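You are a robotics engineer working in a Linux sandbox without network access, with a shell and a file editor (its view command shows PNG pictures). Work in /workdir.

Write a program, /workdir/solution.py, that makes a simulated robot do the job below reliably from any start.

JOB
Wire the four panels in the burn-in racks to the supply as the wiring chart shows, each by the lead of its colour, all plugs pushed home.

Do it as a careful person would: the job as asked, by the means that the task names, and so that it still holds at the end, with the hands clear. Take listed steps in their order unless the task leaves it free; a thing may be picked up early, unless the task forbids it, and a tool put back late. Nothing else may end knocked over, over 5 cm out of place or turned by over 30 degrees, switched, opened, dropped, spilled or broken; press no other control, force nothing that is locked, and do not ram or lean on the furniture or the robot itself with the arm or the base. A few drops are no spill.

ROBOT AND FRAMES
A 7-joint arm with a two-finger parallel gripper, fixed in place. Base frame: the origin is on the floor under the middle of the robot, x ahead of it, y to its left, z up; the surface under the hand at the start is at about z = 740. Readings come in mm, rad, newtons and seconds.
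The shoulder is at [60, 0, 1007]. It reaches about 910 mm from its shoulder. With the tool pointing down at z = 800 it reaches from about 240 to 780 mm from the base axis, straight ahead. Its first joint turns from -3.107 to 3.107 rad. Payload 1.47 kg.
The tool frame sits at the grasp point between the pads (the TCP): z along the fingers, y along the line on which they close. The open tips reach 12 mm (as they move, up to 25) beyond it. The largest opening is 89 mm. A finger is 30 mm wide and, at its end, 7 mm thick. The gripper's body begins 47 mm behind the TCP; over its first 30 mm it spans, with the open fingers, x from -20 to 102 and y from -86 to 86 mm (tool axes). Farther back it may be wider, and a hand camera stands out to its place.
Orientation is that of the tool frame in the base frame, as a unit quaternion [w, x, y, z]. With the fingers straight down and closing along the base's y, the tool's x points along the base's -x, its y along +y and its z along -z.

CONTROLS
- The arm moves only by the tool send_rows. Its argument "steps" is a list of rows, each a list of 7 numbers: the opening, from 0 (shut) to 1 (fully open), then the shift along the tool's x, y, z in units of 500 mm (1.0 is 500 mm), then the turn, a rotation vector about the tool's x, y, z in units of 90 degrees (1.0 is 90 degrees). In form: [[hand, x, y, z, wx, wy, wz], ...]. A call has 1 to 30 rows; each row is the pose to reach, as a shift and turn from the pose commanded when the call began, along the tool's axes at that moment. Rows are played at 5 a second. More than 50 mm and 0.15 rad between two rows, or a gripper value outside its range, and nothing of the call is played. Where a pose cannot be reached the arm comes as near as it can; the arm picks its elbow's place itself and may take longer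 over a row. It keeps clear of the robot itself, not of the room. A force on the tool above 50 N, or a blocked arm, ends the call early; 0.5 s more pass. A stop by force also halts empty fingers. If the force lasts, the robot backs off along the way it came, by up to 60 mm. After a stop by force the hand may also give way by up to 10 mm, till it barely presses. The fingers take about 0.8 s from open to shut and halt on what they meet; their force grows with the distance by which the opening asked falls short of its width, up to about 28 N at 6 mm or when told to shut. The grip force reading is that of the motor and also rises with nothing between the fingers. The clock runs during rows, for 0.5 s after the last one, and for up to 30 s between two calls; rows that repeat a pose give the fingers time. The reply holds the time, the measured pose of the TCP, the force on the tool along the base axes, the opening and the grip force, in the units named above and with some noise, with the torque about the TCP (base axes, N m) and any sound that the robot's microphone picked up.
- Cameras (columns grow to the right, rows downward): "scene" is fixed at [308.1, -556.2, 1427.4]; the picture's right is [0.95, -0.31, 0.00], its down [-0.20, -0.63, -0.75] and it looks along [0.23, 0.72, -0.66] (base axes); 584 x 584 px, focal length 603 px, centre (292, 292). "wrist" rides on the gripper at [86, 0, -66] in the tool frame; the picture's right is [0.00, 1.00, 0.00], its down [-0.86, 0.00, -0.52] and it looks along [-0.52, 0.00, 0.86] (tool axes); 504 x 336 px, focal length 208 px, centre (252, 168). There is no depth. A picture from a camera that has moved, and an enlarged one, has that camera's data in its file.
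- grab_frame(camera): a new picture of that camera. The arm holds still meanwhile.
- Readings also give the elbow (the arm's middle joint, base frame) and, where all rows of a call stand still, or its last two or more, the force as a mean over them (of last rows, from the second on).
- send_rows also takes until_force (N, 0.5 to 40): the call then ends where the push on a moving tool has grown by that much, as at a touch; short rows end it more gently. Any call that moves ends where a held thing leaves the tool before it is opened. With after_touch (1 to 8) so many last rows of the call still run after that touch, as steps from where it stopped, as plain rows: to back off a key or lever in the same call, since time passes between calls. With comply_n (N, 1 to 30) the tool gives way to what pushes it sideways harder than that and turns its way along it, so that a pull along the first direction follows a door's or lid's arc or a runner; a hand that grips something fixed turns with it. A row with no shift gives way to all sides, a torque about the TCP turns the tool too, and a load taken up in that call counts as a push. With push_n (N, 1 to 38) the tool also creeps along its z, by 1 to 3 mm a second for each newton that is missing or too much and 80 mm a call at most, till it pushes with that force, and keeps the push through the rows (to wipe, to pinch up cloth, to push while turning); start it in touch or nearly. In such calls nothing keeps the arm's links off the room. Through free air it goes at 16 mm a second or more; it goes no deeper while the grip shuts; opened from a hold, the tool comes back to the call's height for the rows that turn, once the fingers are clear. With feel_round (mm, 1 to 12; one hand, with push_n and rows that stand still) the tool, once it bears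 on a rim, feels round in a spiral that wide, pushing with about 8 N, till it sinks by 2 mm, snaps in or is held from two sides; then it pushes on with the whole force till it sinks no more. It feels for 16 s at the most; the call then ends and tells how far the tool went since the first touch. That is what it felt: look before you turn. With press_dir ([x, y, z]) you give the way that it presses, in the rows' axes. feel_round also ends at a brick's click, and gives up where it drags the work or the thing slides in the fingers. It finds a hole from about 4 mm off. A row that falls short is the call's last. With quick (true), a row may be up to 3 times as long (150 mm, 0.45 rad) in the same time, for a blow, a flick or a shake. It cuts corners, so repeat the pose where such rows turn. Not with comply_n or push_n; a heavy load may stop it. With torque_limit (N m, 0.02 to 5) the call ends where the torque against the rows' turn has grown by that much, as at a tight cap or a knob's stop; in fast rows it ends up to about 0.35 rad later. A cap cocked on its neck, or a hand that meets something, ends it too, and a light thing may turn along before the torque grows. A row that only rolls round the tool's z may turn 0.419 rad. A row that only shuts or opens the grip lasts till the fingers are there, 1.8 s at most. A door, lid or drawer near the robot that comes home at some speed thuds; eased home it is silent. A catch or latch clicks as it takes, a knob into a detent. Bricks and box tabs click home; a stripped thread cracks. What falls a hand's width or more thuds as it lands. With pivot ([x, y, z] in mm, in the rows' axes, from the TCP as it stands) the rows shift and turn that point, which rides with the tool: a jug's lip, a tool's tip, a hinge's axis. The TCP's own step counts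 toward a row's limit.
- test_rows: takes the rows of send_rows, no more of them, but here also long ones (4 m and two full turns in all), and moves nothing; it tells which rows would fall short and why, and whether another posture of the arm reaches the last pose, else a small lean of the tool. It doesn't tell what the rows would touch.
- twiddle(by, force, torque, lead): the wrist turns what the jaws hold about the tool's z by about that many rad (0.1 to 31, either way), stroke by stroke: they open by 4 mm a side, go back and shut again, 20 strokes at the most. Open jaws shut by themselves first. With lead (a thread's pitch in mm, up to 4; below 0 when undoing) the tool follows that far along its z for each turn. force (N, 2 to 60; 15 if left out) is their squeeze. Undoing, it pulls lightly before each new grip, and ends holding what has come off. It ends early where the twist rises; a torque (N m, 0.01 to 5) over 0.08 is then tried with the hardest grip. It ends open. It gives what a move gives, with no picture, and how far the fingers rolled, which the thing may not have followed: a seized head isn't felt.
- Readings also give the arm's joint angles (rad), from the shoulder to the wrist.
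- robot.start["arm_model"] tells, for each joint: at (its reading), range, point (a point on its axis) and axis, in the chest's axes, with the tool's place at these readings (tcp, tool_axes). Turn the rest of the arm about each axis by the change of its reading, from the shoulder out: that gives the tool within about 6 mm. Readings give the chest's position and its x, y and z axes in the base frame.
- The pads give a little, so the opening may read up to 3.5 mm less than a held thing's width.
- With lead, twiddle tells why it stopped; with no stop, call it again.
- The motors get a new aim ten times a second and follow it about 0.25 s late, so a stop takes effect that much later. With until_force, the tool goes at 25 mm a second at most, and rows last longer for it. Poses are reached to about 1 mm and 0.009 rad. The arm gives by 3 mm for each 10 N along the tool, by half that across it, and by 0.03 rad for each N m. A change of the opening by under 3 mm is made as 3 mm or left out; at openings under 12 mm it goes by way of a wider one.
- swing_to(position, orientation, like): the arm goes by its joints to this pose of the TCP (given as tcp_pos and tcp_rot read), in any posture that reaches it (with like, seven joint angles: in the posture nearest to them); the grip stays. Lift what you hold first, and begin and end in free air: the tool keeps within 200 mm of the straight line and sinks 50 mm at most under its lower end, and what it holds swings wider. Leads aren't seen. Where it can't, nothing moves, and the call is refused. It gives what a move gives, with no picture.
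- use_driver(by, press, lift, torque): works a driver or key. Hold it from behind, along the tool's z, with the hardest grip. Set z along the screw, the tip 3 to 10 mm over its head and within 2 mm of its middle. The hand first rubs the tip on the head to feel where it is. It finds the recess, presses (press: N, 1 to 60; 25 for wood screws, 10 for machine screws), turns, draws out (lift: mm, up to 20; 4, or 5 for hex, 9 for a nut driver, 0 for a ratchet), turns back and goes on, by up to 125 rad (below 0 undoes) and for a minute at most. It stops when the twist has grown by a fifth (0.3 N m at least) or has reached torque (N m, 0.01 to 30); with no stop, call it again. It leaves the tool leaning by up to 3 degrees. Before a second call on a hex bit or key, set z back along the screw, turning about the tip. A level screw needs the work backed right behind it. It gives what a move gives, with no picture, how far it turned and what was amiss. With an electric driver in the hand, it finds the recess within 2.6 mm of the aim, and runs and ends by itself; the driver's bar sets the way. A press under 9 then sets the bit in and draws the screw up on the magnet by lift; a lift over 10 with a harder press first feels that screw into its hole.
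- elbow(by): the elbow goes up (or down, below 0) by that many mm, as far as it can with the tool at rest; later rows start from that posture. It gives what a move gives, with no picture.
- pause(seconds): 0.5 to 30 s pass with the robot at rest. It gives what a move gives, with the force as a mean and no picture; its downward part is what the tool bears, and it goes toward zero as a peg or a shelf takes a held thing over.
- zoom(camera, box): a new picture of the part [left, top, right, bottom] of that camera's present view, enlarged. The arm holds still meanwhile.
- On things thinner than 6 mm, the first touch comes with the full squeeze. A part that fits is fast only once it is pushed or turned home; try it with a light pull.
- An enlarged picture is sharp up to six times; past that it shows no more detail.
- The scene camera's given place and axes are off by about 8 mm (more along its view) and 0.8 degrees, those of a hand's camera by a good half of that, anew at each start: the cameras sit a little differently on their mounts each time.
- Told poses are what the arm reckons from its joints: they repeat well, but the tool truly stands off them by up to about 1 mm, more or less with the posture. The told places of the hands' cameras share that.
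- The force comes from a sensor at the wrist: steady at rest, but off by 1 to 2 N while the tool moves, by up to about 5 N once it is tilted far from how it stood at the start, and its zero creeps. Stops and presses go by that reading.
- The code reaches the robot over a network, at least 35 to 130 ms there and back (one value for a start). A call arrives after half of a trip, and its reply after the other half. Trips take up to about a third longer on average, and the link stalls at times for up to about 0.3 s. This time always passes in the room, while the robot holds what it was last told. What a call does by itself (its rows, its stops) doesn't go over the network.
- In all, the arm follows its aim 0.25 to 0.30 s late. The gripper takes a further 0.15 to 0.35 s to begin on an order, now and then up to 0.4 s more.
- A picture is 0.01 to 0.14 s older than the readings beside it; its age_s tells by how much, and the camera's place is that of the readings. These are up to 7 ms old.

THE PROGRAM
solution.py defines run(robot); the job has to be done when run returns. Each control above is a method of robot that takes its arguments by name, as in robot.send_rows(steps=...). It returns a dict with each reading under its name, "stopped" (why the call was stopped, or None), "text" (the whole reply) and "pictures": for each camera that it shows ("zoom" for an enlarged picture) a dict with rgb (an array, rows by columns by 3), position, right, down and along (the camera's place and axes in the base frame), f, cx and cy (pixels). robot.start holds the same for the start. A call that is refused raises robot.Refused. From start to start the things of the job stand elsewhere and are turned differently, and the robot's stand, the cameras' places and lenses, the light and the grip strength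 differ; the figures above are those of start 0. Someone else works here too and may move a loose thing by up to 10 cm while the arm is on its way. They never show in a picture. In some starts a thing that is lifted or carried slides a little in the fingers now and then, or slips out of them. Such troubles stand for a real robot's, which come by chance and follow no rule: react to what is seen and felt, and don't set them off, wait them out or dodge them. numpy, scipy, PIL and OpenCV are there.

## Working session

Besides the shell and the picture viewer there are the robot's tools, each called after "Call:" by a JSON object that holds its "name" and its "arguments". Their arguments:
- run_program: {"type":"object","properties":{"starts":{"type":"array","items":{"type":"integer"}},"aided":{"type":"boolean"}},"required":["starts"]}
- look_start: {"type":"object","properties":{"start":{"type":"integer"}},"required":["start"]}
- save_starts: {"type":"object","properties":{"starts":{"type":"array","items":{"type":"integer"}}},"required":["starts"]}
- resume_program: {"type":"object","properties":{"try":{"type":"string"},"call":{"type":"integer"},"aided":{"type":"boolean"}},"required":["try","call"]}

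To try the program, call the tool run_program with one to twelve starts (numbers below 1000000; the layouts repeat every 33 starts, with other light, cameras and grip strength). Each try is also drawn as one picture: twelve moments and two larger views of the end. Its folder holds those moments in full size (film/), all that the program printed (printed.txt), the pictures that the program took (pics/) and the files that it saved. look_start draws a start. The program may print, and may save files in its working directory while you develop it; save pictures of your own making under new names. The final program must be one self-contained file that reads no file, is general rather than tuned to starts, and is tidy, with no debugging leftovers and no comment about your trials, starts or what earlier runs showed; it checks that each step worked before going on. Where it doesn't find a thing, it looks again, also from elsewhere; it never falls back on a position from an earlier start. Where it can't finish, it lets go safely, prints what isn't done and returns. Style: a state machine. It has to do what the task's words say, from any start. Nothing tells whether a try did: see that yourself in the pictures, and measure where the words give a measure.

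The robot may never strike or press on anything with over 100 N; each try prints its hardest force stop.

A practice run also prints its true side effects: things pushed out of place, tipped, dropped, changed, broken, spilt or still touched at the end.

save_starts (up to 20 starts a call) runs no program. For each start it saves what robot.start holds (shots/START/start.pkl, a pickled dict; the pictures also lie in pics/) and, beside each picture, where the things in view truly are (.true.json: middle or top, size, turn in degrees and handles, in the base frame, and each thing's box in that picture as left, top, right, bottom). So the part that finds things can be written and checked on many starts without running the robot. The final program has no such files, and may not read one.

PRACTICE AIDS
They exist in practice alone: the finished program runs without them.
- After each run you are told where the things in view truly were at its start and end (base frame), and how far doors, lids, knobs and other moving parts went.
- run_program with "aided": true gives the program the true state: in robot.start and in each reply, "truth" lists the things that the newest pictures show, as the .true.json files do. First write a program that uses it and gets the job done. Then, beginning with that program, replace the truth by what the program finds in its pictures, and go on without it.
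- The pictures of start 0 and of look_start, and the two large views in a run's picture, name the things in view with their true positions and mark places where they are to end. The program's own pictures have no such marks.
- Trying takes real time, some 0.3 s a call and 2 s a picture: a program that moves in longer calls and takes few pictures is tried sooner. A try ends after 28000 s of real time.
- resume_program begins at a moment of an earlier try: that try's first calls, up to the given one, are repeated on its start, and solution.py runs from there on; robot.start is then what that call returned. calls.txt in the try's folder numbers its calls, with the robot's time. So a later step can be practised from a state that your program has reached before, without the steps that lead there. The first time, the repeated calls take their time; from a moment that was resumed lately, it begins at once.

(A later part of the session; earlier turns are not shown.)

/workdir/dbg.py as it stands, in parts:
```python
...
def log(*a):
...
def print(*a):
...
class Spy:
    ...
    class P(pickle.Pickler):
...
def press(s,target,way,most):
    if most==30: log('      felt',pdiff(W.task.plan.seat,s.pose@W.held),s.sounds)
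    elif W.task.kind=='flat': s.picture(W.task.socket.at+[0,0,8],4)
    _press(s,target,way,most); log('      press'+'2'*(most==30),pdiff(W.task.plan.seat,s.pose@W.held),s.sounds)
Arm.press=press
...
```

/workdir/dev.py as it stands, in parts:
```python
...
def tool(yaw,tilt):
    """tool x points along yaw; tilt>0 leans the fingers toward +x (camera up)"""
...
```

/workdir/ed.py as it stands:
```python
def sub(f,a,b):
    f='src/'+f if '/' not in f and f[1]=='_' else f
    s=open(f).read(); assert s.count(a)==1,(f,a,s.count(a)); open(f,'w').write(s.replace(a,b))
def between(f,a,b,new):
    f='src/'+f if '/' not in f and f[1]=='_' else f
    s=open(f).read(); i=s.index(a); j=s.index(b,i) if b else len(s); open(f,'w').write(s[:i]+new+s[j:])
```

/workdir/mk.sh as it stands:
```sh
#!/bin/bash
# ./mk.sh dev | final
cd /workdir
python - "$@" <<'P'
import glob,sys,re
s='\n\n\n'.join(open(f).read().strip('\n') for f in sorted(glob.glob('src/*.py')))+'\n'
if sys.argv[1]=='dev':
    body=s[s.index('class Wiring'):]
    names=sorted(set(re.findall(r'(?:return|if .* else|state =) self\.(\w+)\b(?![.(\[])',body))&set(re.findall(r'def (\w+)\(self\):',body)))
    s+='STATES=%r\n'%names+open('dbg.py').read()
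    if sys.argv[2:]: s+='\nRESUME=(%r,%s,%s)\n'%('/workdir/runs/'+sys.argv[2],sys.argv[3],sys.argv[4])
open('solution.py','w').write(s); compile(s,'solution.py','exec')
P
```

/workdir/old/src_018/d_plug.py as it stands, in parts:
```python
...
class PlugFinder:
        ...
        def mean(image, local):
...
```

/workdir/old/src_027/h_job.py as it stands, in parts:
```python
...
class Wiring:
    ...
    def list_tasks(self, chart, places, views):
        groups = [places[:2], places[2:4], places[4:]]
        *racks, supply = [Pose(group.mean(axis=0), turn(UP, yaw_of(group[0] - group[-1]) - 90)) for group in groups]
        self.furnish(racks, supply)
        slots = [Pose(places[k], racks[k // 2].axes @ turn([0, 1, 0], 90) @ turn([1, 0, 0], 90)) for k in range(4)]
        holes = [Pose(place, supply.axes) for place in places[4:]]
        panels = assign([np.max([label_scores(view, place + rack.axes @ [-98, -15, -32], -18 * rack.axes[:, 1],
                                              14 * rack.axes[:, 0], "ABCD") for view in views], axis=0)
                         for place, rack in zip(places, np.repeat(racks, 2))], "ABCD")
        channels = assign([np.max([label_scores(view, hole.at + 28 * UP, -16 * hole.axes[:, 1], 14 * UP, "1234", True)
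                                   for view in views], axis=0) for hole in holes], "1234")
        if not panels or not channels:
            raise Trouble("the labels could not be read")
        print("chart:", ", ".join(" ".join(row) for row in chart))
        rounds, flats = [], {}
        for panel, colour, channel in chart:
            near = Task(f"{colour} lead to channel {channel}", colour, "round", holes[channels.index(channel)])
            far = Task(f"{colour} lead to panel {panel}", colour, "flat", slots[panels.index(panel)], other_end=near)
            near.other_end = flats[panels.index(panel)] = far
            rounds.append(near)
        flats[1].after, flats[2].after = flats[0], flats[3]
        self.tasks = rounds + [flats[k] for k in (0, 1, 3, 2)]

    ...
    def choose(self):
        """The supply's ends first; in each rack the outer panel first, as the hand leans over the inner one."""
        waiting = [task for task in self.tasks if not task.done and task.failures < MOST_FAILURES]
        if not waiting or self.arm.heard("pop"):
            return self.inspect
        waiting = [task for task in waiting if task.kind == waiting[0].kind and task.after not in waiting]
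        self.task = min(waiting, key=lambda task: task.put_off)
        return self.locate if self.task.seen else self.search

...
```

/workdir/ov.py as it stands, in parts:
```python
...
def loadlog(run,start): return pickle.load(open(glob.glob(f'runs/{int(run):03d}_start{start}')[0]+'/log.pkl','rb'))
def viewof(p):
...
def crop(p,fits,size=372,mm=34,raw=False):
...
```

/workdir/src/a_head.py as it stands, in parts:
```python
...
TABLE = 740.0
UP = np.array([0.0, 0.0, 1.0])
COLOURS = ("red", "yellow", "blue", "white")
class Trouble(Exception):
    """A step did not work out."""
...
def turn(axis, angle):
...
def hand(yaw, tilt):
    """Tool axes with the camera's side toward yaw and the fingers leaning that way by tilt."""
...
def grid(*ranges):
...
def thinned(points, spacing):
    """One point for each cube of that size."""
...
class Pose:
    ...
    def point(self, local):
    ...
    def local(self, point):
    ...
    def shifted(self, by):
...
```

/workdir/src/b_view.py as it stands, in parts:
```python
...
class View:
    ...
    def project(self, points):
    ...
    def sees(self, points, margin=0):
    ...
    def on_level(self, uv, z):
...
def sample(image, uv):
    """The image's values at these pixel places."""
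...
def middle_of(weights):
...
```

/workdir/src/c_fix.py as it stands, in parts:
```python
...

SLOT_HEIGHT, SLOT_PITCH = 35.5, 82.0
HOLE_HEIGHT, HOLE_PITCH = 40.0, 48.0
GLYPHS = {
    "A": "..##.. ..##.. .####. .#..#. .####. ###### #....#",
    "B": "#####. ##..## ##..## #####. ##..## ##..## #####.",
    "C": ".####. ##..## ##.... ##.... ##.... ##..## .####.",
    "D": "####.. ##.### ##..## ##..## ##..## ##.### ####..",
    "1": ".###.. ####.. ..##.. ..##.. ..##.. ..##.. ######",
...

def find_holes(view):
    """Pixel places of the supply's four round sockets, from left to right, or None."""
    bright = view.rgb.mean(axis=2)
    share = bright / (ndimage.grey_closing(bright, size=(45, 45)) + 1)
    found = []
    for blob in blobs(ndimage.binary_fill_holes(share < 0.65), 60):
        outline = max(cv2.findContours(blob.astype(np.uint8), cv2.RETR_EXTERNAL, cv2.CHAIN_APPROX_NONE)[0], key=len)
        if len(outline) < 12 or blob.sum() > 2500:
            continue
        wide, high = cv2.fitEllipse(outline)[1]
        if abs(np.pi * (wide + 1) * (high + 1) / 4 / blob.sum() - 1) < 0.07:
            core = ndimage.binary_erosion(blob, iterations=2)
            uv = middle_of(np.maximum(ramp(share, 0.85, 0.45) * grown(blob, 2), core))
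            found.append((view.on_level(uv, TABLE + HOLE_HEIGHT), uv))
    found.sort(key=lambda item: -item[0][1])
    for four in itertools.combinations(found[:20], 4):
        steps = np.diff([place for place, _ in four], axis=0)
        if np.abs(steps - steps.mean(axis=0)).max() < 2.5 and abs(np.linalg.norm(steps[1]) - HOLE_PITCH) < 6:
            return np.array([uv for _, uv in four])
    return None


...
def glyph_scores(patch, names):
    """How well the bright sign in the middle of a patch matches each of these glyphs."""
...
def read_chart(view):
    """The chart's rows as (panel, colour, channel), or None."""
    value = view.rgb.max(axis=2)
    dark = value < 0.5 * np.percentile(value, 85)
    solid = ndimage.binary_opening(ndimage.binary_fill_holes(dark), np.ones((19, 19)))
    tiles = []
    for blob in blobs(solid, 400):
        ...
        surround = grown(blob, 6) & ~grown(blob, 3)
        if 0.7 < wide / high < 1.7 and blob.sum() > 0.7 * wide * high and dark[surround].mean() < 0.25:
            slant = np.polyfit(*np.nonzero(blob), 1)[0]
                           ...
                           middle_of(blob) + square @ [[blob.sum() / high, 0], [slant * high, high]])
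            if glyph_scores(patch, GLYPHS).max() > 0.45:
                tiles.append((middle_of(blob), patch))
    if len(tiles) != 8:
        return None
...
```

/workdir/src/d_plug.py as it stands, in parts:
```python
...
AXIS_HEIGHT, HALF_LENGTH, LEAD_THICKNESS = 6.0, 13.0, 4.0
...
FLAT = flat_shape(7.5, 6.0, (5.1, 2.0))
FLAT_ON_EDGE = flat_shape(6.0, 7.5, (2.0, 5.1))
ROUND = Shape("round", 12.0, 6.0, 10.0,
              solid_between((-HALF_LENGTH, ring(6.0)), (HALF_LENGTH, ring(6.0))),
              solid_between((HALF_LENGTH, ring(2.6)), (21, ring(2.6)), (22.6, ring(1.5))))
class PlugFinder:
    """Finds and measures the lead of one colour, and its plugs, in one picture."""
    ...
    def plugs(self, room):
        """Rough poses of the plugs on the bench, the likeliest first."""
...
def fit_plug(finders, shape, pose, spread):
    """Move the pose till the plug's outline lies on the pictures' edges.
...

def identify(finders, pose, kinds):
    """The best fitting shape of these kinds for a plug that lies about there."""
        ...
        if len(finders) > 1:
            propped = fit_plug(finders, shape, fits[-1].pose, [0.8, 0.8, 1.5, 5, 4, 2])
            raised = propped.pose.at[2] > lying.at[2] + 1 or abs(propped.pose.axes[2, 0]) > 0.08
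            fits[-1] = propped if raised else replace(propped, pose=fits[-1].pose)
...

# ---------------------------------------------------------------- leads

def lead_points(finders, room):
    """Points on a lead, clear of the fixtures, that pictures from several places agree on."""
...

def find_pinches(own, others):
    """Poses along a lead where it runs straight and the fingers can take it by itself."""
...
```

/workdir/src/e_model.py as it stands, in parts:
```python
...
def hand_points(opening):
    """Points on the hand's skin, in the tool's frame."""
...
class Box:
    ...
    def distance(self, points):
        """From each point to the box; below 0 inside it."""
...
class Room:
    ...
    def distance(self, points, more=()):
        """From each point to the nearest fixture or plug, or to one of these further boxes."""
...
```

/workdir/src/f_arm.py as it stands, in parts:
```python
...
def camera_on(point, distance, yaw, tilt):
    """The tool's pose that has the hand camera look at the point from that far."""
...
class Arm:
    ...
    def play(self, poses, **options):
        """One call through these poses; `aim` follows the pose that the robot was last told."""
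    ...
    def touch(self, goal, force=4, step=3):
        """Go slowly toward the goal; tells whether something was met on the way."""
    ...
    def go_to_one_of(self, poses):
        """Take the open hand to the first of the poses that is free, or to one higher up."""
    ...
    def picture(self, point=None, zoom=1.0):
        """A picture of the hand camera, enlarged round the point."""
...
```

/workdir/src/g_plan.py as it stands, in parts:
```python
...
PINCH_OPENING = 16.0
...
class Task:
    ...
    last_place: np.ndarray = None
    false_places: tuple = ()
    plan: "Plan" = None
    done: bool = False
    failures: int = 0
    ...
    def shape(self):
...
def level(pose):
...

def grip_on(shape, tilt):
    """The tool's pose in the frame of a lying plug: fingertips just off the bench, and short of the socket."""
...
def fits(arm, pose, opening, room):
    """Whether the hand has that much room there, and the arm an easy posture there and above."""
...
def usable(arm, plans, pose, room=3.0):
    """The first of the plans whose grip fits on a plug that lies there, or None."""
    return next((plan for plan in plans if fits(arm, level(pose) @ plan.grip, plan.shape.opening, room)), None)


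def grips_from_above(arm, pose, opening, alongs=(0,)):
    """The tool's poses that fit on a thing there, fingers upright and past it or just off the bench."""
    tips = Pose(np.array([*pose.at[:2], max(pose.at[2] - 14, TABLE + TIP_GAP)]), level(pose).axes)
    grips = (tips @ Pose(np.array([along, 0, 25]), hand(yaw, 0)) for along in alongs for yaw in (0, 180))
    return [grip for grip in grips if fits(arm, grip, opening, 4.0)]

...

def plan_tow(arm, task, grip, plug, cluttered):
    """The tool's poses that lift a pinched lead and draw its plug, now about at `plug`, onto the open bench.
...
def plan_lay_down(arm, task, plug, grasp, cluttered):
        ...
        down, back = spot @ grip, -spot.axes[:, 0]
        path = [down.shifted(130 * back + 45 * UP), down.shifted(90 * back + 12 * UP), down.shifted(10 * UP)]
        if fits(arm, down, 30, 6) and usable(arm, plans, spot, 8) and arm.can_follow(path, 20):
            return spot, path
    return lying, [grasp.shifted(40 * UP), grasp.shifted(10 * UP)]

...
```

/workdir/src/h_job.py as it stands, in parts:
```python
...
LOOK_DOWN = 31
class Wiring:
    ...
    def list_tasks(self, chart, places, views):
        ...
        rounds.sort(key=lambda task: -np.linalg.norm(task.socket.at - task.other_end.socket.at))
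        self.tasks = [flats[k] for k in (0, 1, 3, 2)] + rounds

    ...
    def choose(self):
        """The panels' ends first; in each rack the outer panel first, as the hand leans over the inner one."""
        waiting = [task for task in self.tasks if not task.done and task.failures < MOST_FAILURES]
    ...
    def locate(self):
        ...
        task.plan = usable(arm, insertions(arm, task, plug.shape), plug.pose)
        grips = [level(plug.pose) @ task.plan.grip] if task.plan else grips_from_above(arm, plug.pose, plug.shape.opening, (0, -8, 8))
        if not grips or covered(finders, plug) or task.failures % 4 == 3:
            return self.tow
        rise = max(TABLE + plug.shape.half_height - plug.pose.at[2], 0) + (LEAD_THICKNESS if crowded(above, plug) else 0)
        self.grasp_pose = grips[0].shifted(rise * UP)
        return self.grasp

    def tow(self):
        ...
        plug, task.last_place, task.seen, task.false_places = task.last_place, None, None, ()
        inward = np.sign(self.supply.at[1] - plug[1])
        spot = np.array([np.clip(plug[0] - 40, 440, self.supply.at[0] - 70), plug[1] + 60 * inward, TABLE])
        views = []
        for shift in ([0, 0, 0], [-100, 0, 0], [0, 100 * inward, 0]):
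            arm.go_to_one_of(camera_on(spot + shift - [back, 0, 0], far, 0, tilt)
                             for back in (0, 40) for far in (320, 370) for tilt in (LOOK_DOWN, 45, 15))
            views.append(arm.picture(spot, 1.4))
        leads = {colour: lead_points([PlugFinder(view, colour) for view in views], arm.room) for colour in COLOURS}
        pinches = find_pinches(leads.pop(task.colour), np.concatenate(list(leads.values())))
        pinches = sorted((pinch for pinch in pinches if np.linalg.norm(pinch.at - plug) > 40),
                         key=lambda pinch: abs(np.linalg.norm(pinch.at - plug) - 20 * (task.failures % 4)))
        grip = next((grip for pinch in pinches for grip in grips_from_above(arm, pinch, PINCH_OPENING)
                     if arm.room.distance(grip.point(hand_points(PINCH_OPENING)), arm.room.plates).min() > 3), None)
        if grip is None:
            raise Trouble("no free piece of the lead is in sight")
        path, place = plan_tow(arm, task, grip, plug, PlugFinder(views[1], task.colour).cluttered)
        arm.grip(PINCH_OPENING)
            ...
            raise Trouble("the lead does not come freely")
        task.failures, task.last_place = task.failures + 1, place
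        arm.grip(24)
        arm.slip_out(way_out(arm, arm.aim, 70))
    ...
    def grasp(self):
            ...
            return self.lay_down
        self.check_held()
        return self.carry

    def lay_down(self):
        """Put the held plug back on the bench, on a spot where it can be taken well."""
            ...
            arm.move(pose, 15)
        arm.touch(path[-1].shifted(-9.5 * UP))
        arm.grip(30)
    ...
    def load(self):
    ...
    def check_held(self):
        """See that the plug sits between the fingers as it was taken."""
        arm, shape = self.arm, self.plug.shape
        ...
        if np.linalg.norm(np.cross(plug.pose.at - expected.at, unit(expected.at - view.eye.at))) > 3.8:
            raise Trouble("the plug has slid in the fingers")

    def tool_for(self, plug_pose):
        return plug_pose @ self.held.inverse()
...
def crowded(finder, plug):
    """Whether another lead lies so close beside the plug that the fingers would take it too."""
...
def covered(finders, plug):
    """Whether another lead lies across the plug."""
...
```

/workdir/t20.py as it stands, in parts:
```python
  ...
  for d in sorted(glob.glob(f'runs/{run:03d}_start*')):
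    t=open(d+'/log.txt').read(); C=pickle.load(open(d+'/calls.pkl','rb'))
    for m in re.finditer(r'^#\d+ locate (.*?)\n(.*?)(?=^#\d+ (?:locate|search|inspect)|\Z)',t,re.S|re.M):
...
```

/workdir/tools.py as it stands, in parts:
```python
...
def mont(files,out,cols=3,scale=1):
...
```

```bash
cd /workdir && python - <<'P'
from ed import *
sub('c_fix.py','''            if glyph_scores(patch, GLYPHS).max() > 0.45:
                tiles.append((middle_of(blob), patch))
''','''            if glyph_scores(patch, GLYPHS).max() > 0.55:
                tiles.append((middle_of(blob), patch))
''')
sub('c_fix.py','''        if 0.7 < wide / high < 1.7 and blob.sum() > 0.7 * wide * high and dark[surround].mean() < 0.25:''','''        if 0.7 < wide / high < 1.7 and 0.7 * wide * high < blob.sum() < 4500 and dark[surround].mean() < 0.25:''')
sub('d_plug.py','''            propped = fit_plug(finders, shape, fits[-1].pose, [0.8, 0.8, 1.5, 5, 4, 2])
''','''            propped = max((fit_plug(finders, shape, on_its_nose(fits[-1].pose, pitch), [1.2, 0.8, 1.5, 5, 4, 2])
                           for pitch in (0, 12, 24)), key=lambda sighting: sighting.contrast)
''')
sub('d_plug.py','''def identify(''','''def on_its_nose(pose, pitch):
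    """The pose of a lying plug once its lead holds its tail up by that angle."""
    return (pose @ Pose(np.zeros(3), turn([0, 1, 0], pitch))).shifted(HALF_LENGTH * np.sin(np.radians(pitch)) * UP)


def identify(''')
P
python t21.py; cat > t22.py <<'P'
"""identify vs truth on all locate pairs"""
from ov import *
import time
rows=[]
for run in map(int,sys.argv[1:]):
  for d in sorted(glob.glob(f'runs/{run:03d}_start*')):
    s=d.split('start')[1]; L=loadlog(run,s)
    for a,b in zip(L,L[1:]):
        if a['tag']==b['tag']=='locate' and 'fits' in b and 'fits' not in a:
            col=b['task'].split()[0]; kind='flat' if 'panel' in b['task'] else 'round'
            t=b['truth'].get(f'{kind} {col} plug'); f=b['fits'][0]; P=Pose(np.array([*f[2][:2],746.]),f[3])
            if not t or np.linalg.norm(np.array(t['centre'])-P.at)>15: continue
            if t['centre'][2]<746.6 and len(rows)%3: rows.append(None); continue
            r=identify([PlugFinder(viewof(p),col) for p in (a,b)],P,[kind])
            rows.append((run,int(s),b['n'],kind[0]+col[0],r.shape.width,*(r.pose.at-t['centre']),t['centre'][2],90-t['tilt'],np.degrees(np.arcsin(-r.pose.axes[2,0])),r.contrast))
rows=[r for r in rows if r]; print(len(rows))
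for r in rows:
    if abs(r[7])>1.2 or abs(r[9])>3 or abs(r[10])>3 or r[11]<0.33: print('%d %2d %3d %s %d  %5.1f %5.1f %5.1f  z %d pitch %3.0f %3.0f  %.2f'%r)
P
time python t22.py 27 28
```

```text
Counter({"[('A', 'yellow', '3'), ('B', 'white', '1'), ('C', 'red', '4'), ('D', 'blue', '2')]": 50})
[]
92
27  0 606 fb 12    2.4   1.0   0.2  z 751 pitch -13 -11  0.39
27  0 669 fb 12    1.3  -1.5  -0.9  z 753 pitch  24  25  0.40
27  1 193 rb 12   -0.4   0.4   1.0  z 748 pitch   9   8  0.41
27 11 199 rr 12   -0.8   0.0  -0.7  z 749 pitch  12  17  0.42
27  8 319 rb 12   -0.6   0.0  -0.7  z 755 pitch  38  38  0.34
28  0 182 fw 12    3.1   1.9  -1.1  z 755 pitch   0   4  0.46
28  0 356 ry 12    0.8   0.3   1.9  z 746 pitch   0  14  0.22
28  0 494 ry 12    2.1   0.4  -0.5  z 746 pitch   2   6  0.45
28 11 259 fr 15   -0.2   0.0  -1.5  z 749 pitch  10  12  0.51
28 11 290 fr 15    0.6  -1.5   0.4  z 750 pitch  17  22  0.35
28  2 426 rw 12    1.2  -1.0  -0.9  z 751 pitch  24  25  0.46
28  2 443 rr 12    1.1  -1.1  -0.9  z 747 pitch   3   5  0.44
28  2 520 rw 12    1.5  -0.7  -2.4  z 751 pitch  24  28  0.45
28  2 536 rw 12    1.4  -0.7  -1.0  z 751 pitch  24  28  0.46
28  2 556 rw 12    1.4  -0.2  -2.2  z 751 pitch  24  26  0.43
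28  2 573 rw 12    1.8  -0.5  -3.3  z 751 pitch  24  27  0.45
28  2 593 rw 12    1.0  -0.4  -3.3  z 751 pitch  24  29  0.44
28  2 609 rw 12    1.4  -1.3  -2.1  z 751 pitch  24  28  0.40
28  2 629 rw 12    1.2  -0.5  -1.9  z 751 pitch  24  27  0.45
28  2 646 rw 12    1.6  -0.8  -2.2  z 751 pitch  24  29  0.44
28  2 666 rw 12    1.4  -0.4  -1.8  z 751 pitch  24  28  0.45
28  2 683 rw 12    1.3  -0.5  -2.3  z 751 pitch  24  27  0.45
28  2 700 rw 12    1.3  -0.7  -0.7  z 751 pitch  24  28  0.44
28  4 317 ry 12    1.2   1.0  -1.3  z 747 pitch   3   7  0.46
28  8 344 rw 12   -0.1   0.7  -0.8  z 746 pitch   1   6  0.53
28  9 440 rw 12    0.3   0.8  -1.5  z 746 pitch  -1   7  0.50
real	0m34.509s
user	0m34.384s
sys	0m0.372s
```

```bash
cd /workdir && python - <<'P'
from ed import *
between('d_plug.py','def identify(','# ---------------------------------------------------------------- leads','''def fit_in_space(finders, plug):
    """Measure a plug from several places: it may lie flat on the bench, or be propped up by a lead."""
    shape = plug.shape
    flat = fit_plug(finders, shape, plug.pose, [0.8, 0.8, 1.5, 0, 0, 2])
    propped = max((fit_plug(finders, shape, on_its_nose(plug.pose, pitch), [1.2, 0.8, 1.5, 5, 4, 2]) for pitch in (0, 12, 24)),
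                  key=lambda sighting: sighting.contrast)
    if propped.contrast < flat.contrast + 0.025:
        return flat if flat.pose.at[2] > plug.pose.at[2] + 1.2 else replace(flat, pose=plug.pose)
    sunk = max(TABLE - propped.pose.point(shape.body)[:, 2].min(), 0)
    return replace(propped, pose=propped.pose.shifted(sunk * UP))


def identify(finders, pose, kinds):
    """The best fitting shape of these kinds for a plug that lies about there."""
    fits = [fit_plug(finders[:1], shape, pose.shifted((shape.half_height - AXIS_HEIGHT) * UP), [3, 2.5, 0, 0, 0, 8])
            for shape in (ROUND, FLAT, FLAT_ON_EDGE) if shape.kind in kinds]
    if len(finders) > 1:
        fits = [fit_in_space(finders, plug) for plug in fits]
    return max(fits, key=lambda sighting: sighting.contrast)


''')
P
time python t22.py 27 28 | grep -v "^28  2 [56]"
```

```text
92
27  0 606 fb 12    2.4   1.0   0.2  z 751 pitch -13 -11  0.39
27  0 669 fb 12    1.3  -1.5  -0.9  z 753 pitch  24  25  0.40
27  1 193 rb 12   -0.4   0.4   1.0  z 748 pitch   9   8  0.41
27 11 199 rr 12   -0.8   0.0   0.4  z 749 pitch  12  17  0.42
27  8 319 rb 12   -0.6   0.0  -0.7  z 755 pitch  38  38  0.34
28  0 182 fw 12    1.9   1.1  -1.3  z 755 pitch   0   0  0.43
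28  0 356 ry 12    1.6   1.7  -0.0  z 746 pitch   0   0  0.21
28 11 259 fr 15   -0.2   0.0  -0.6  z 749 pitch  10  12  0.51
28 11 290 fr 15    0.6  -1.5   0.4  z 750 pitch  17  22  0.35
28  2 426 rw 12    1.2  -1.0  -0.4  z 751 pitch  24  25  0.46
28  2 443 rr 12    1.1  -1.1  -0.1  z 747 pitch   3   5  0.44
28  2 700 rw 12    1.3  -0.7   0.1  z 751 pitch  24  28  0.44
real	0m47.914s
user	0m47.815s
sys	0m0.368s
```

```bash
cd /workdir && cat > t23.py <<'P'
from ov import *
import re
def block_y(view,seat):
    sides=np.arange(-16,16.01,0.2)
    pts=seat.point(grid([HALF_LENGTH+1,HALF_LENGTH+2.5,HALF_LENGTH+4],sides,[6]).reshape(3,-1,3))
    red=view.rgb[...,0]-view.rgb[...,1:].max(axis=2)
    prof=sample(np.ascontiguousarray(red),view.project(pts)).max(axis=0); on=sides[prof>0.4*np.percentile(prof,75)]
    return (on[0]+on[-1])/2,on[-1]-on[0]
ims=[];rows=[]
for run in map(int,sys.argv[1:]):
  for d in sorted(glob.glob(f'runs/{run:03d}_start*')):
    s=d.split('start')[1]; L=loadlog(run,s); t=open(d+'/log.txt').read()
    for k,p in enumerate(L):
        if p['tag']=='insert':
            v=viewof(p); tool=Pose(np.array(p['tcp']),Rotation.from_quat(np.roll(p['rot'],-1)).as_matrix()); plug=tool@Pose(*p['held'])
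            seat=plug.shifted(15*plug.axes[:,0])
            b=t[t.index('#%d insert'%(p['n']-1)):]; b=b[:b.index('\n#',5)]; pr=re.findall(r'press2? \[(.*?)\]',b)
            y,w=block_y(v,seat); f=L[k-1]['fits'][-1]; fy=Pose(f[2],f[3]).local(f[4])[1]
            print(s,p['task'][-1],f[1],'block y %.1f w %.1f plug y %.1f  diff %.1f'%(y,w,fy,y-fy),'final',pr[-1],'felt' if len(pr)>1 else '')
            im=crop(p,None,size=300,raw=True); ims.append(im)
mont(ims[:15],'v/a.png',5)
P
python t23.py 28
```

```text
0 A 15.0 block y -0.5 w 17.0 plug y 0.6  diff -1.1 final  1.7 -1.8 -0.7 
0 B 12.0 block y 2.3 w 24.2 plug y -0.0  diff 2.3 final  0.6 -0.7  0.8 
0 D 15.0 block y 0.3 w 17.0 plug y -0.1  diff 0.4 final 0.5 0.7 0.3 
0 C 15.0 block y -4.1 w 23.8 plug y 1.1  diff -5.2 final -1.  -2.3 -0.9 felt
11 A 15.0 block y 1.7 w 17.0 plug y -1.1  diff 2.8 final  0.2  1.5 -0.3 
11 B 15.0 block y 0.3 w 17.0 plug y -1.3  diff 1.6 final  0.9  0.3 -0.4 
11 D 15.0 block y 0.9 w 16.6 plug y 1.2  diff -0.3 final  0.2 -0.7  0.5 
11 C 15.0 block y -0.1 w 27.8 plug y -0.8  diff 0.7 final 0.3 1.4 1.3 
2 A 15.0 block y -0.4 w 17.2 plug y 1.0  diff -1.4 final  0.  -1.3  0.4 
2 B 15.0 block y -0.4 w 17.2 plug y 0.4  diff -0.8 final -0.2 -0.7  0.2 
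2 D 15.0 block y 0.5 w 17.0 plug y -0.8  diff 1.3 final 0.2 1.6 1.1 felt
2 C 15.0 block y 0.6 w 17.2 plug y -0.8  diff 1.4 final 0.7 1.2 0.9 felt
4 A 15.0 block y -0.1 w 17.0 plug y 0.4  diff -0.5 final  0.7  0.4 -0.9 
4 D 12.0 block y 0.8 w 17.2 plug y -0.2  diff 1.0 final 0.5 0.7 0.4 
4 B 12.0 block y 0.9 w 17.4 plug y 0.4  diff 0.5 final  1.6  0.3 -0.3 
4 C 15.0 block y 0.2 w 16.8 plug y -0.3  diff 0.5 final  1.4  0.6 -1.  
8 A 15.0 block y 0.9 w 17.0 plug y 0.4  diff 0.5 final  1.1 -0.2  0.8 
8 D 15.0 block y -0.4 w 16.8 plug y -0.2  diff -0.2 final -0.5 -0.  -0.4 
8 B 12.0 block y 2.8 w 22.4 plug y 0.0  diff 2.8 final -0.3  0.7 -0.3 
8 C 15.0 block y -0.3 w 17.0 plug y -0.1  diff -0.2 final -0.3 -0.2 -0.4 
9 A 15.0 block y -0.5 w 17.4 plug y 0.4  diff -0.9 final  1.2 -0.7  1.2 
9 D 15.0 block y 0.4 w 17.2 plug y -0.6  diff 1.0 final -0.3  0.9  0.  
9 B 12.0 block y 0.8 w 17.2 plug y -0.7  diff 1.5 final 1.6 0.7 1.9 felt
9 C 15.0 block y 0.7 w 17.0 plug y -0.1  diff 0.8 final -0.2  1.2 -0.2 
```

View /workdir/v/a.png

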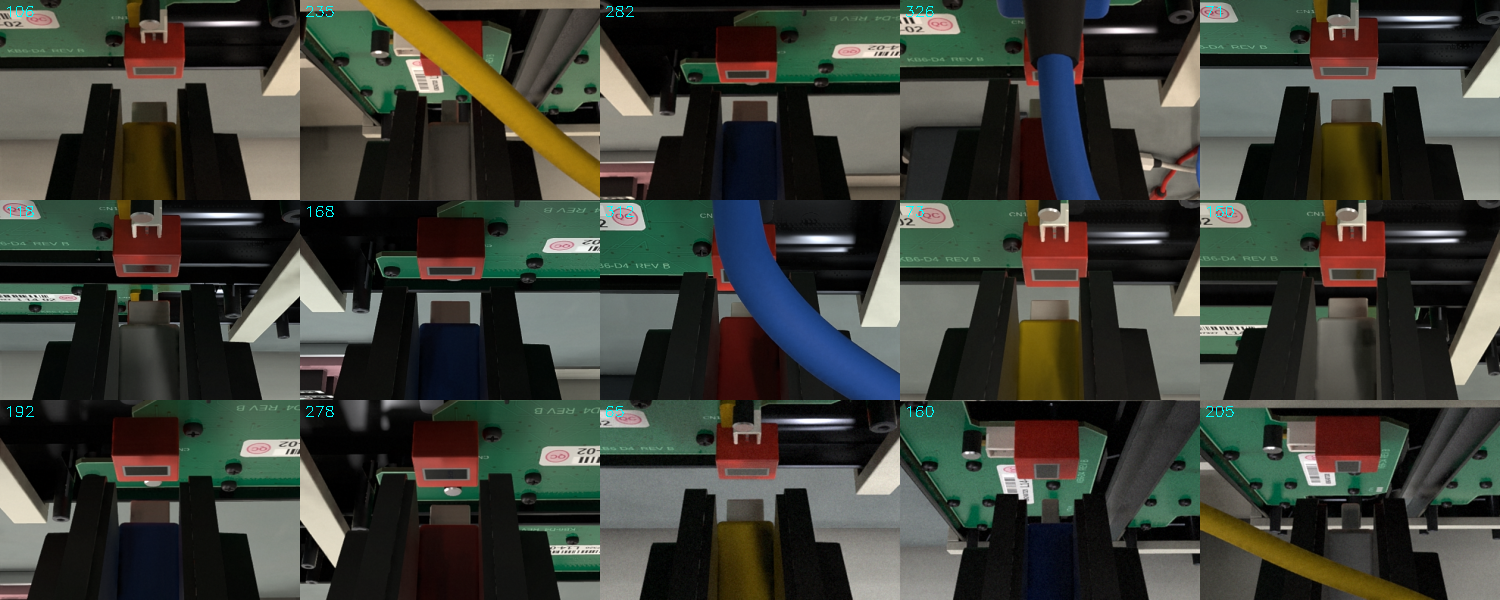

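```bash
cd /workdir && cat > t24.py <<'P'
import glob,re,sys,numpy as np
np.set_printoptions(precision=2,suppress=True,linewidth=200)
R={}
for run in map(int,sys.argv[1:]):
  for d in sorted(glob.glob(f'runs/{run:03d}_start*')):
    t=open(d+'/log.txt').read()
    for m in re.finditer(r'fit#\d+ (\w+) (\S+) \S+ \S+ \[([^\n]*?)\] \[([^\n]*?)\]\n   width \S+\n#\d+ carry \n(?:[^#].*\n)*?\s+fit#\d+ \w+ \S+ \S+ \S+ \[(.*?)\] \[(.*?)\]\n#\d+ insert \n((?:[^#].*\n)*)',t):
        p=re.findall(r'press2? \[(.*?)\] \[.*?\] (\[.*\])',m[7])
        if p and 'snap' in p[-1][1]: R.setdefault(m[1]+m[2],[]).append([*map(float,(m[3]+' '+m[5]+' '+m[6]+' '+p[-1][0]).split()),len(p)>1])
for k,v in R.items():
    a=np.array(v); print(k,len(a),'sd final',a[:,9:12].std(0),'mean',a[:,9:12].mean(0))
    for name,cols,y in (('y~carry y',[4],10),('y~both',[1,4],10),('y~carry y,yaw',[4,8],10),('z~x,z,pitch',[3,5,7],11)):
        X=np.c_[a[:,cols],np.ones(len(a))]; c=np.linalg.lstsq(X,a[:,y],rcond=None)[0]; print('   ',name,c,'res %.2f'%(a[:,y]-X@c).std())
P
python t24.py 22 27 28
```

```text
round12.0 74 sd final [0.97 0.47 0.55] mean [-0.68 -0.18  0.25]
    y~carry y [-0.52 -0.07] res 0.42
    y~both [ 0.11 -0.54 -0.07] res 0.41
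    y~carry y,yaw [-0.54 -0.24 -0.  ] res 0.40
    z~x,z,pitch [ 0.05 -0.15  0.02  0.06] res 0.51
flat15.0 60 sd final [0.75 0.91 0.59] mean [0.4  0.05 0.07]
    y~carry y [-0.92  0.  ] res 0.67
    y~both [ 0.34 -0.72  0.  ] res 0.64
    y~carry y,yaw [-0.9   0.08  0.02] res 0.66
    z~x,z,pitch [-0.12 -0.06  0.01  0.01] res 0.56
flat12.0 15 sd final [1.01 0.72 1.08] mean [-0.07 -0.01  0.53]
    y~carry y [-0.19 -0.06] res 0.72
    y~both [ 0.17 -0.11 -0.08] res 0.71
    y~carry y,yaw [-0.3  -0.13 -0.17] res 0.71
    z~x,z,pitch [ 0.13 -0.18 -0.03 -0.11] res 0.96
```

```bash
cd /workdir && python - <<'P'
from ed import *
F='h_job.py'
sub(F,'self.tasks = [flats[k] for k in (0, 1, 3, 2)] + rounds','self.tasks = rounds + [flats[k] for k in (0, 1, 3, 2)]')
sub(F,'''"""The panels' ends first;''','''"""The supply's ends first;''')
sub(F,'''        grips = [level(plug.pose) @ task.plan.grip] if task.plan else grips_from_above(arm, plug.pose, plug.shape.opening, (0, -8, 8))
''','''        grips = [unrolled(plug.pose) @ task.plan.grip] if task.plan else grips_from_above(arm, plug.pose, plug.shape.opening, (0, -8, 8))
''')
sub(F,'''        rise = max(TABLE + plug.shape.half_height - plug.pose.at[2], 0) + (LEAD_THICKNESS if crowded(above, plug) else 0)
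        self.grasp_pose = grips[0].shifted(rise * UP)
''','''        self.grasp_pose = grips[0].shifted(LEAD_THICKNESS * crowded(above, plug) * UP)
''')
between(F,'        inward = np.sign(','        path, place = plan_tow','''        inward = np.sign(self.supply.at[1] - plug[1])
        spot = np.array([np.clip(plug[0] - 40, 440, self.supply.at[0] - 70), plug[1], TABLE])
        spot[1] += inward * (60 + 50 * min(len(task.bad_pinches), 2))
        views = []
        for shift in ([0, 0, 0], [-100, 0, 0], [0, 100 * inward, 0]):
            arm.go_to_one_of(camera_on(spot + shift - [back, 0, 0], far, 0, tilt)
                             for back in (0, 40) for far in (320, 370) for tilt in (LOOK_DOWN, 45, 15))
            views.append(arm.picture(spot, 1.4))
        grip = plan_pinch(arm, views, task.colour, plug, task.bad_pinches)
        task.bad_pinches = (plug if grip is None else grip.at, *task.bad_pinches[:3])
        if grip is None:
            raise Trouble("no free piece of the lead is in sight")
''')
sub(F,'''        task.failures, task.last_place = task.failures + 1, place
''','''        task.failures, task.last_place, task.bad_pinches = task.failures + 1, place, ()
''')
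sub(F,'''        """See that the plug sits between the fingers as it was taken."""''','''        """See that the plug sits between the fingers as it was taken; tells how far it is to the side."""''')
sub(F,'''            raise Trouble("the plug has slid in the fingers")
''','''            raise Trouble("the plug has slid in the fingers")
        return expected.local(plug.pose.at)[1]
''')
sub(F,'''        self.check_held()
        if arm.play(way_in[1:], until_force=7)["stopped"]:
            raise Trouble("something is in the way to the socket")
''','''        aside = self.check_held()
        if arm.play(way_in[1:], until_force=7)["stopped"]:
            raise Trouble("something is in the way to the socket")
        if self.task.kind == "flat":
            aside -= block_offset(arm.picture(seat.at, 4), seat.shifted((HALF_LENGTH + 2.5) * seat.axes[:, 0]))
        self.held = self.held.shifted(0.7 * np.clip(aside, -2.5, 2.5) * self.held.axes[:, 1])
''')
sub('c_fix.py','''def find_holes(view):''','''def block_offset(view, block):
    """How far along the pose's y a slot's red block is seen from there; 0 where it is partly hidden."""
    sides = np.arange(-16, 16.1, 0.2)
    redness = view.rgb[..., 0] - view.rgb[..., 1:].max(axis=2)
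    profile = sample(redness, view.project(block.point(grid([-1.5, 0, 1.5], sides, [6]).reshape(3, -1, 3)))).max(axis=0)
    red = sides[profile > 0.4 * np.percentile(profile, 75)]
    return (red[0] + red[-1]) / 2 if len(red) and abs(red[-1] - red[0] - BLOCK_WIDTH) < 1 else 0.0


def find_holes(view):''')
sub('c_fix.py','SLOT_HEIGHT, SLOT_PITCH = 35.5, 82.0','SLOT_HEIGHT, SLOT_PITCH, BLOCK_WIDTH = 35.5, 82.0, 17.0')
F='g_plan.py'
sub(F,'''    false_places: tuple = ()
''','''    false_places: tuple = ()
    bad_pinches: tuple = ()
''')
sub(F,'''def grip_on(''','''def unrolled(pose):
    """The pose with its y level, and its nose no higher than its tail."""
    return level(pose) @ Pose(np.zeros(3), turn([0, 1, 0], max(np.degrees(np.arcsin(-pose.axes[2, 0])), 0)))


def grip_on(''')
sub(F,'fits(arm, level(pose) @ plan.grip, plan.shape.opening, room)','fits(arm, unrolled(pose) @ plan.grip, plan.shape.opening, room)')
sub(F,'''def plan_tow(''','''def plan_pinch(arm, views, colour, plug, shunned):
    """The tool's pose that takes a lead by itself, near its plug but not at the shunned places; or None."""
    leads = {each: lead_points([PlugFinder(view, each) for view in views], arm.room, each == colour) for each in COLOURS}
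    pinches = [pinch for pinch in find_pinches(leads.pop(colour), np.concatenate(list(leads.values())))
               if all(np.linalg.norm((pinch.at - place)[:2]) > 35 for place in (plug, *shunned))]
    pinches.sort(key=lambda pinch: np.linalg.norm(pinch.at - plug))
    return next((grip for pinch in pinches for grip in grips_from_above(arm, pinch, PINCH_OPENING)
                 if arm.room.distance(grip.point(hand_points(PINCH_OPENING)), arm.room.plates).min() > 3), None)


def plan_tow(''')
sub(F,'''down.shifted(90 * back + 12 * UP), down.shifted(10 * UP)]''','''down.shifted(90 * back + 22 * UP), down.shifted(14 * UP)]''')
sub(F,'[grasp.shifted(40 * UP), grasp.shifted(10 * UP)]','[grasp.shifted(40 * UP), grasp.shifted(14 * UP)]')
sub('h_job.py','arm.touch(path[-1].shifted(-9.5 * UP))','arm.touch(path[-1].shifted(-13.5 * UP))')
F='d_plug.py'
between(F,'def lead_points(','def find_pinches','''def lead_points(finders, room, bare):
    """Points on a lead, clear of the fixtures, that pictures from several places agree on; bare: without its plugs."""
    (view, mask), *others = [(finder.view, finder.thin if bare else finder.own) for finder in finders]
    pixels = np.argwhere(mask > 0.6)[:20000, ::-1]
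    if not len(pixels):
        return np.zeros((0, 3))
    places = np.array([view.on_level(pixels, TABLE + height) for height in range(-4, 120, 2)])
    agree = np.min([sample(mask, view.project(places)) * view.sees(places) for view, mask in others], axis=0)
    best = ndimage.gaussian_filter1d(agree, 1.5, axis=0).argmax(axis=0), np.arange(len(pixels))
    places = thinned(places[best][agree[best] > 0.5], 2)
    return places[room.distance(places, room.plates) > 3]


''')
sub('./dbg.py','''    elif W.task.kind=='flat': s.picture(W.task.socket.at+[0,0,8],4)
''','')
open('dbg.py','a').write('''
_bo=block_offset
def block_offset(v,b):
    r=_bo(v,b); log('      block %.1f'%r); return r
''')
P
cat > t25.py <<'P'
"""plan_pinch offline on logged tow views"""
from ov import *
from sim import *
import re,time
for a in sys.argv[1:]:
    run,s,n=map(int,a.split(':')); L=[p for p in loadlog(run,s) if p['tag']=='tow' and p['n']>n][:3]
    z=pickle.load(open(f'runs/{run:03d}_start{s}/snaps.pkl','rb')); import io,lib
    class U(pickle.Unpickler):
        def persistent_load(_,k): return getattr(lib,k,None)
    d=U(io.BytesIO(z[max(k for k in z if k!='start' and k<=n)][1])).load(); t=time.time()
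    g=plan_pinch(d['arm'],[viewof(p) for p in L],d['task'].colour,d['task'].last_place,())
    print(a,d['task'].name,d['task'].last_place,g and g.at,'%.1fs'%(time.time()-t))
P
python t25.py 28:8:293 28:8:95 28:8:315 28:9:95 28:11:429 28:0:129 28:0:374 28:4:383 27:4:221 27:9:312 27:0:343 27:8:49
```

```text
28:8:293 yellow lead to channel 3 [618.34  45.1  746.  ] [596.8  276.19 765.8 ] 0.4s
28:8:95 white lead to panel B [564.79 431.85 746.  ] [560.3  283.63 765.8 ] 0.4s
28:8:315 blue lead to channel 2 [601.49 236.84 745.27] None 0.3s
28:9:95 white lead to panel B [567.05 427.79 746.  ] None 0.4s
28:11:429 white lead to channel 1 [636.55  10.93 746.  ] None 0.3s
28:0:129 white lead to panel B [567.99 466.24 746.  ] [566.69 243.03 765.8 ] 0.4s
28:0:374 blue lead to channel 2 [535.79 239.31 746.  ] [574.42 100.57 784.26] 0.3s
28:4:383 blue lead to channel 2 [553.55 222.58 742.  ] None 0.3s
27:4:221 white lead to panel B [565.77 456.99 746.  ] [572.79 324.62 765.8 ] 0.5s
27:9:312 yellow lead to panel A [687.08 416.91 740.  ] [543.56 227.36 765.8 ] 0.3s
27:0:343 white lead to panel B [680.17 408.7  740.  ] [591.74 323.22 765.8 ] 0.4s
27:8:49 yellow lead to channel 3 [613.13  34.23 746.  ] [589.03 146.61 765.8 ] 0.3s
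```

```bash
cd /workdir && python - <<'P'
from ed import *
F='g_plan.py'
sub(F,'def grips_from_above(arm, pose, opening, alongs=(0,)):','def grips_from_above(arm, pose, opening, shifts=((0, 0),)):')
sub(F,'''    grips = (tips @ Pose(np.array([along, 0, 25]), hand(yaw, 0)) for along in alongs for yaw in (0, 180))
    return [grip for grip in grips if fits(arm, grip, opening, 4.0)]''','''    grips = (tips @ Pose(np.array([*shift, 25]), hand(yaw, 0)) for shift in shifts for yaw in (0, 180))
    return (grip for grip in grips if fits(arm, grip, opening, 3.0))''')
between('h_job.py','        grips = [unrolled','        return self.grasp\n','''        anyhow = grips_from_above(arm, plug.pose, plug.shape.opening, grid([0, -8, 8], [0, -3.5, 3.5]))
        grip = unrolled(plug.pose) @ task.plan.grip if task.plan else next(anyhow, None)
        if grip is None or covered(finders, plug) or task.failures % 4 == 3:
            return self.tow
        self.grasp_pose = grip.shifted(LEAD_THICKNESS * crowded(above, plug) * UP)
''')
P
sed -i 's/CAP=700/CAP=760/' dbg.py; ./mk.sh dev
```

```text
(no output)
```

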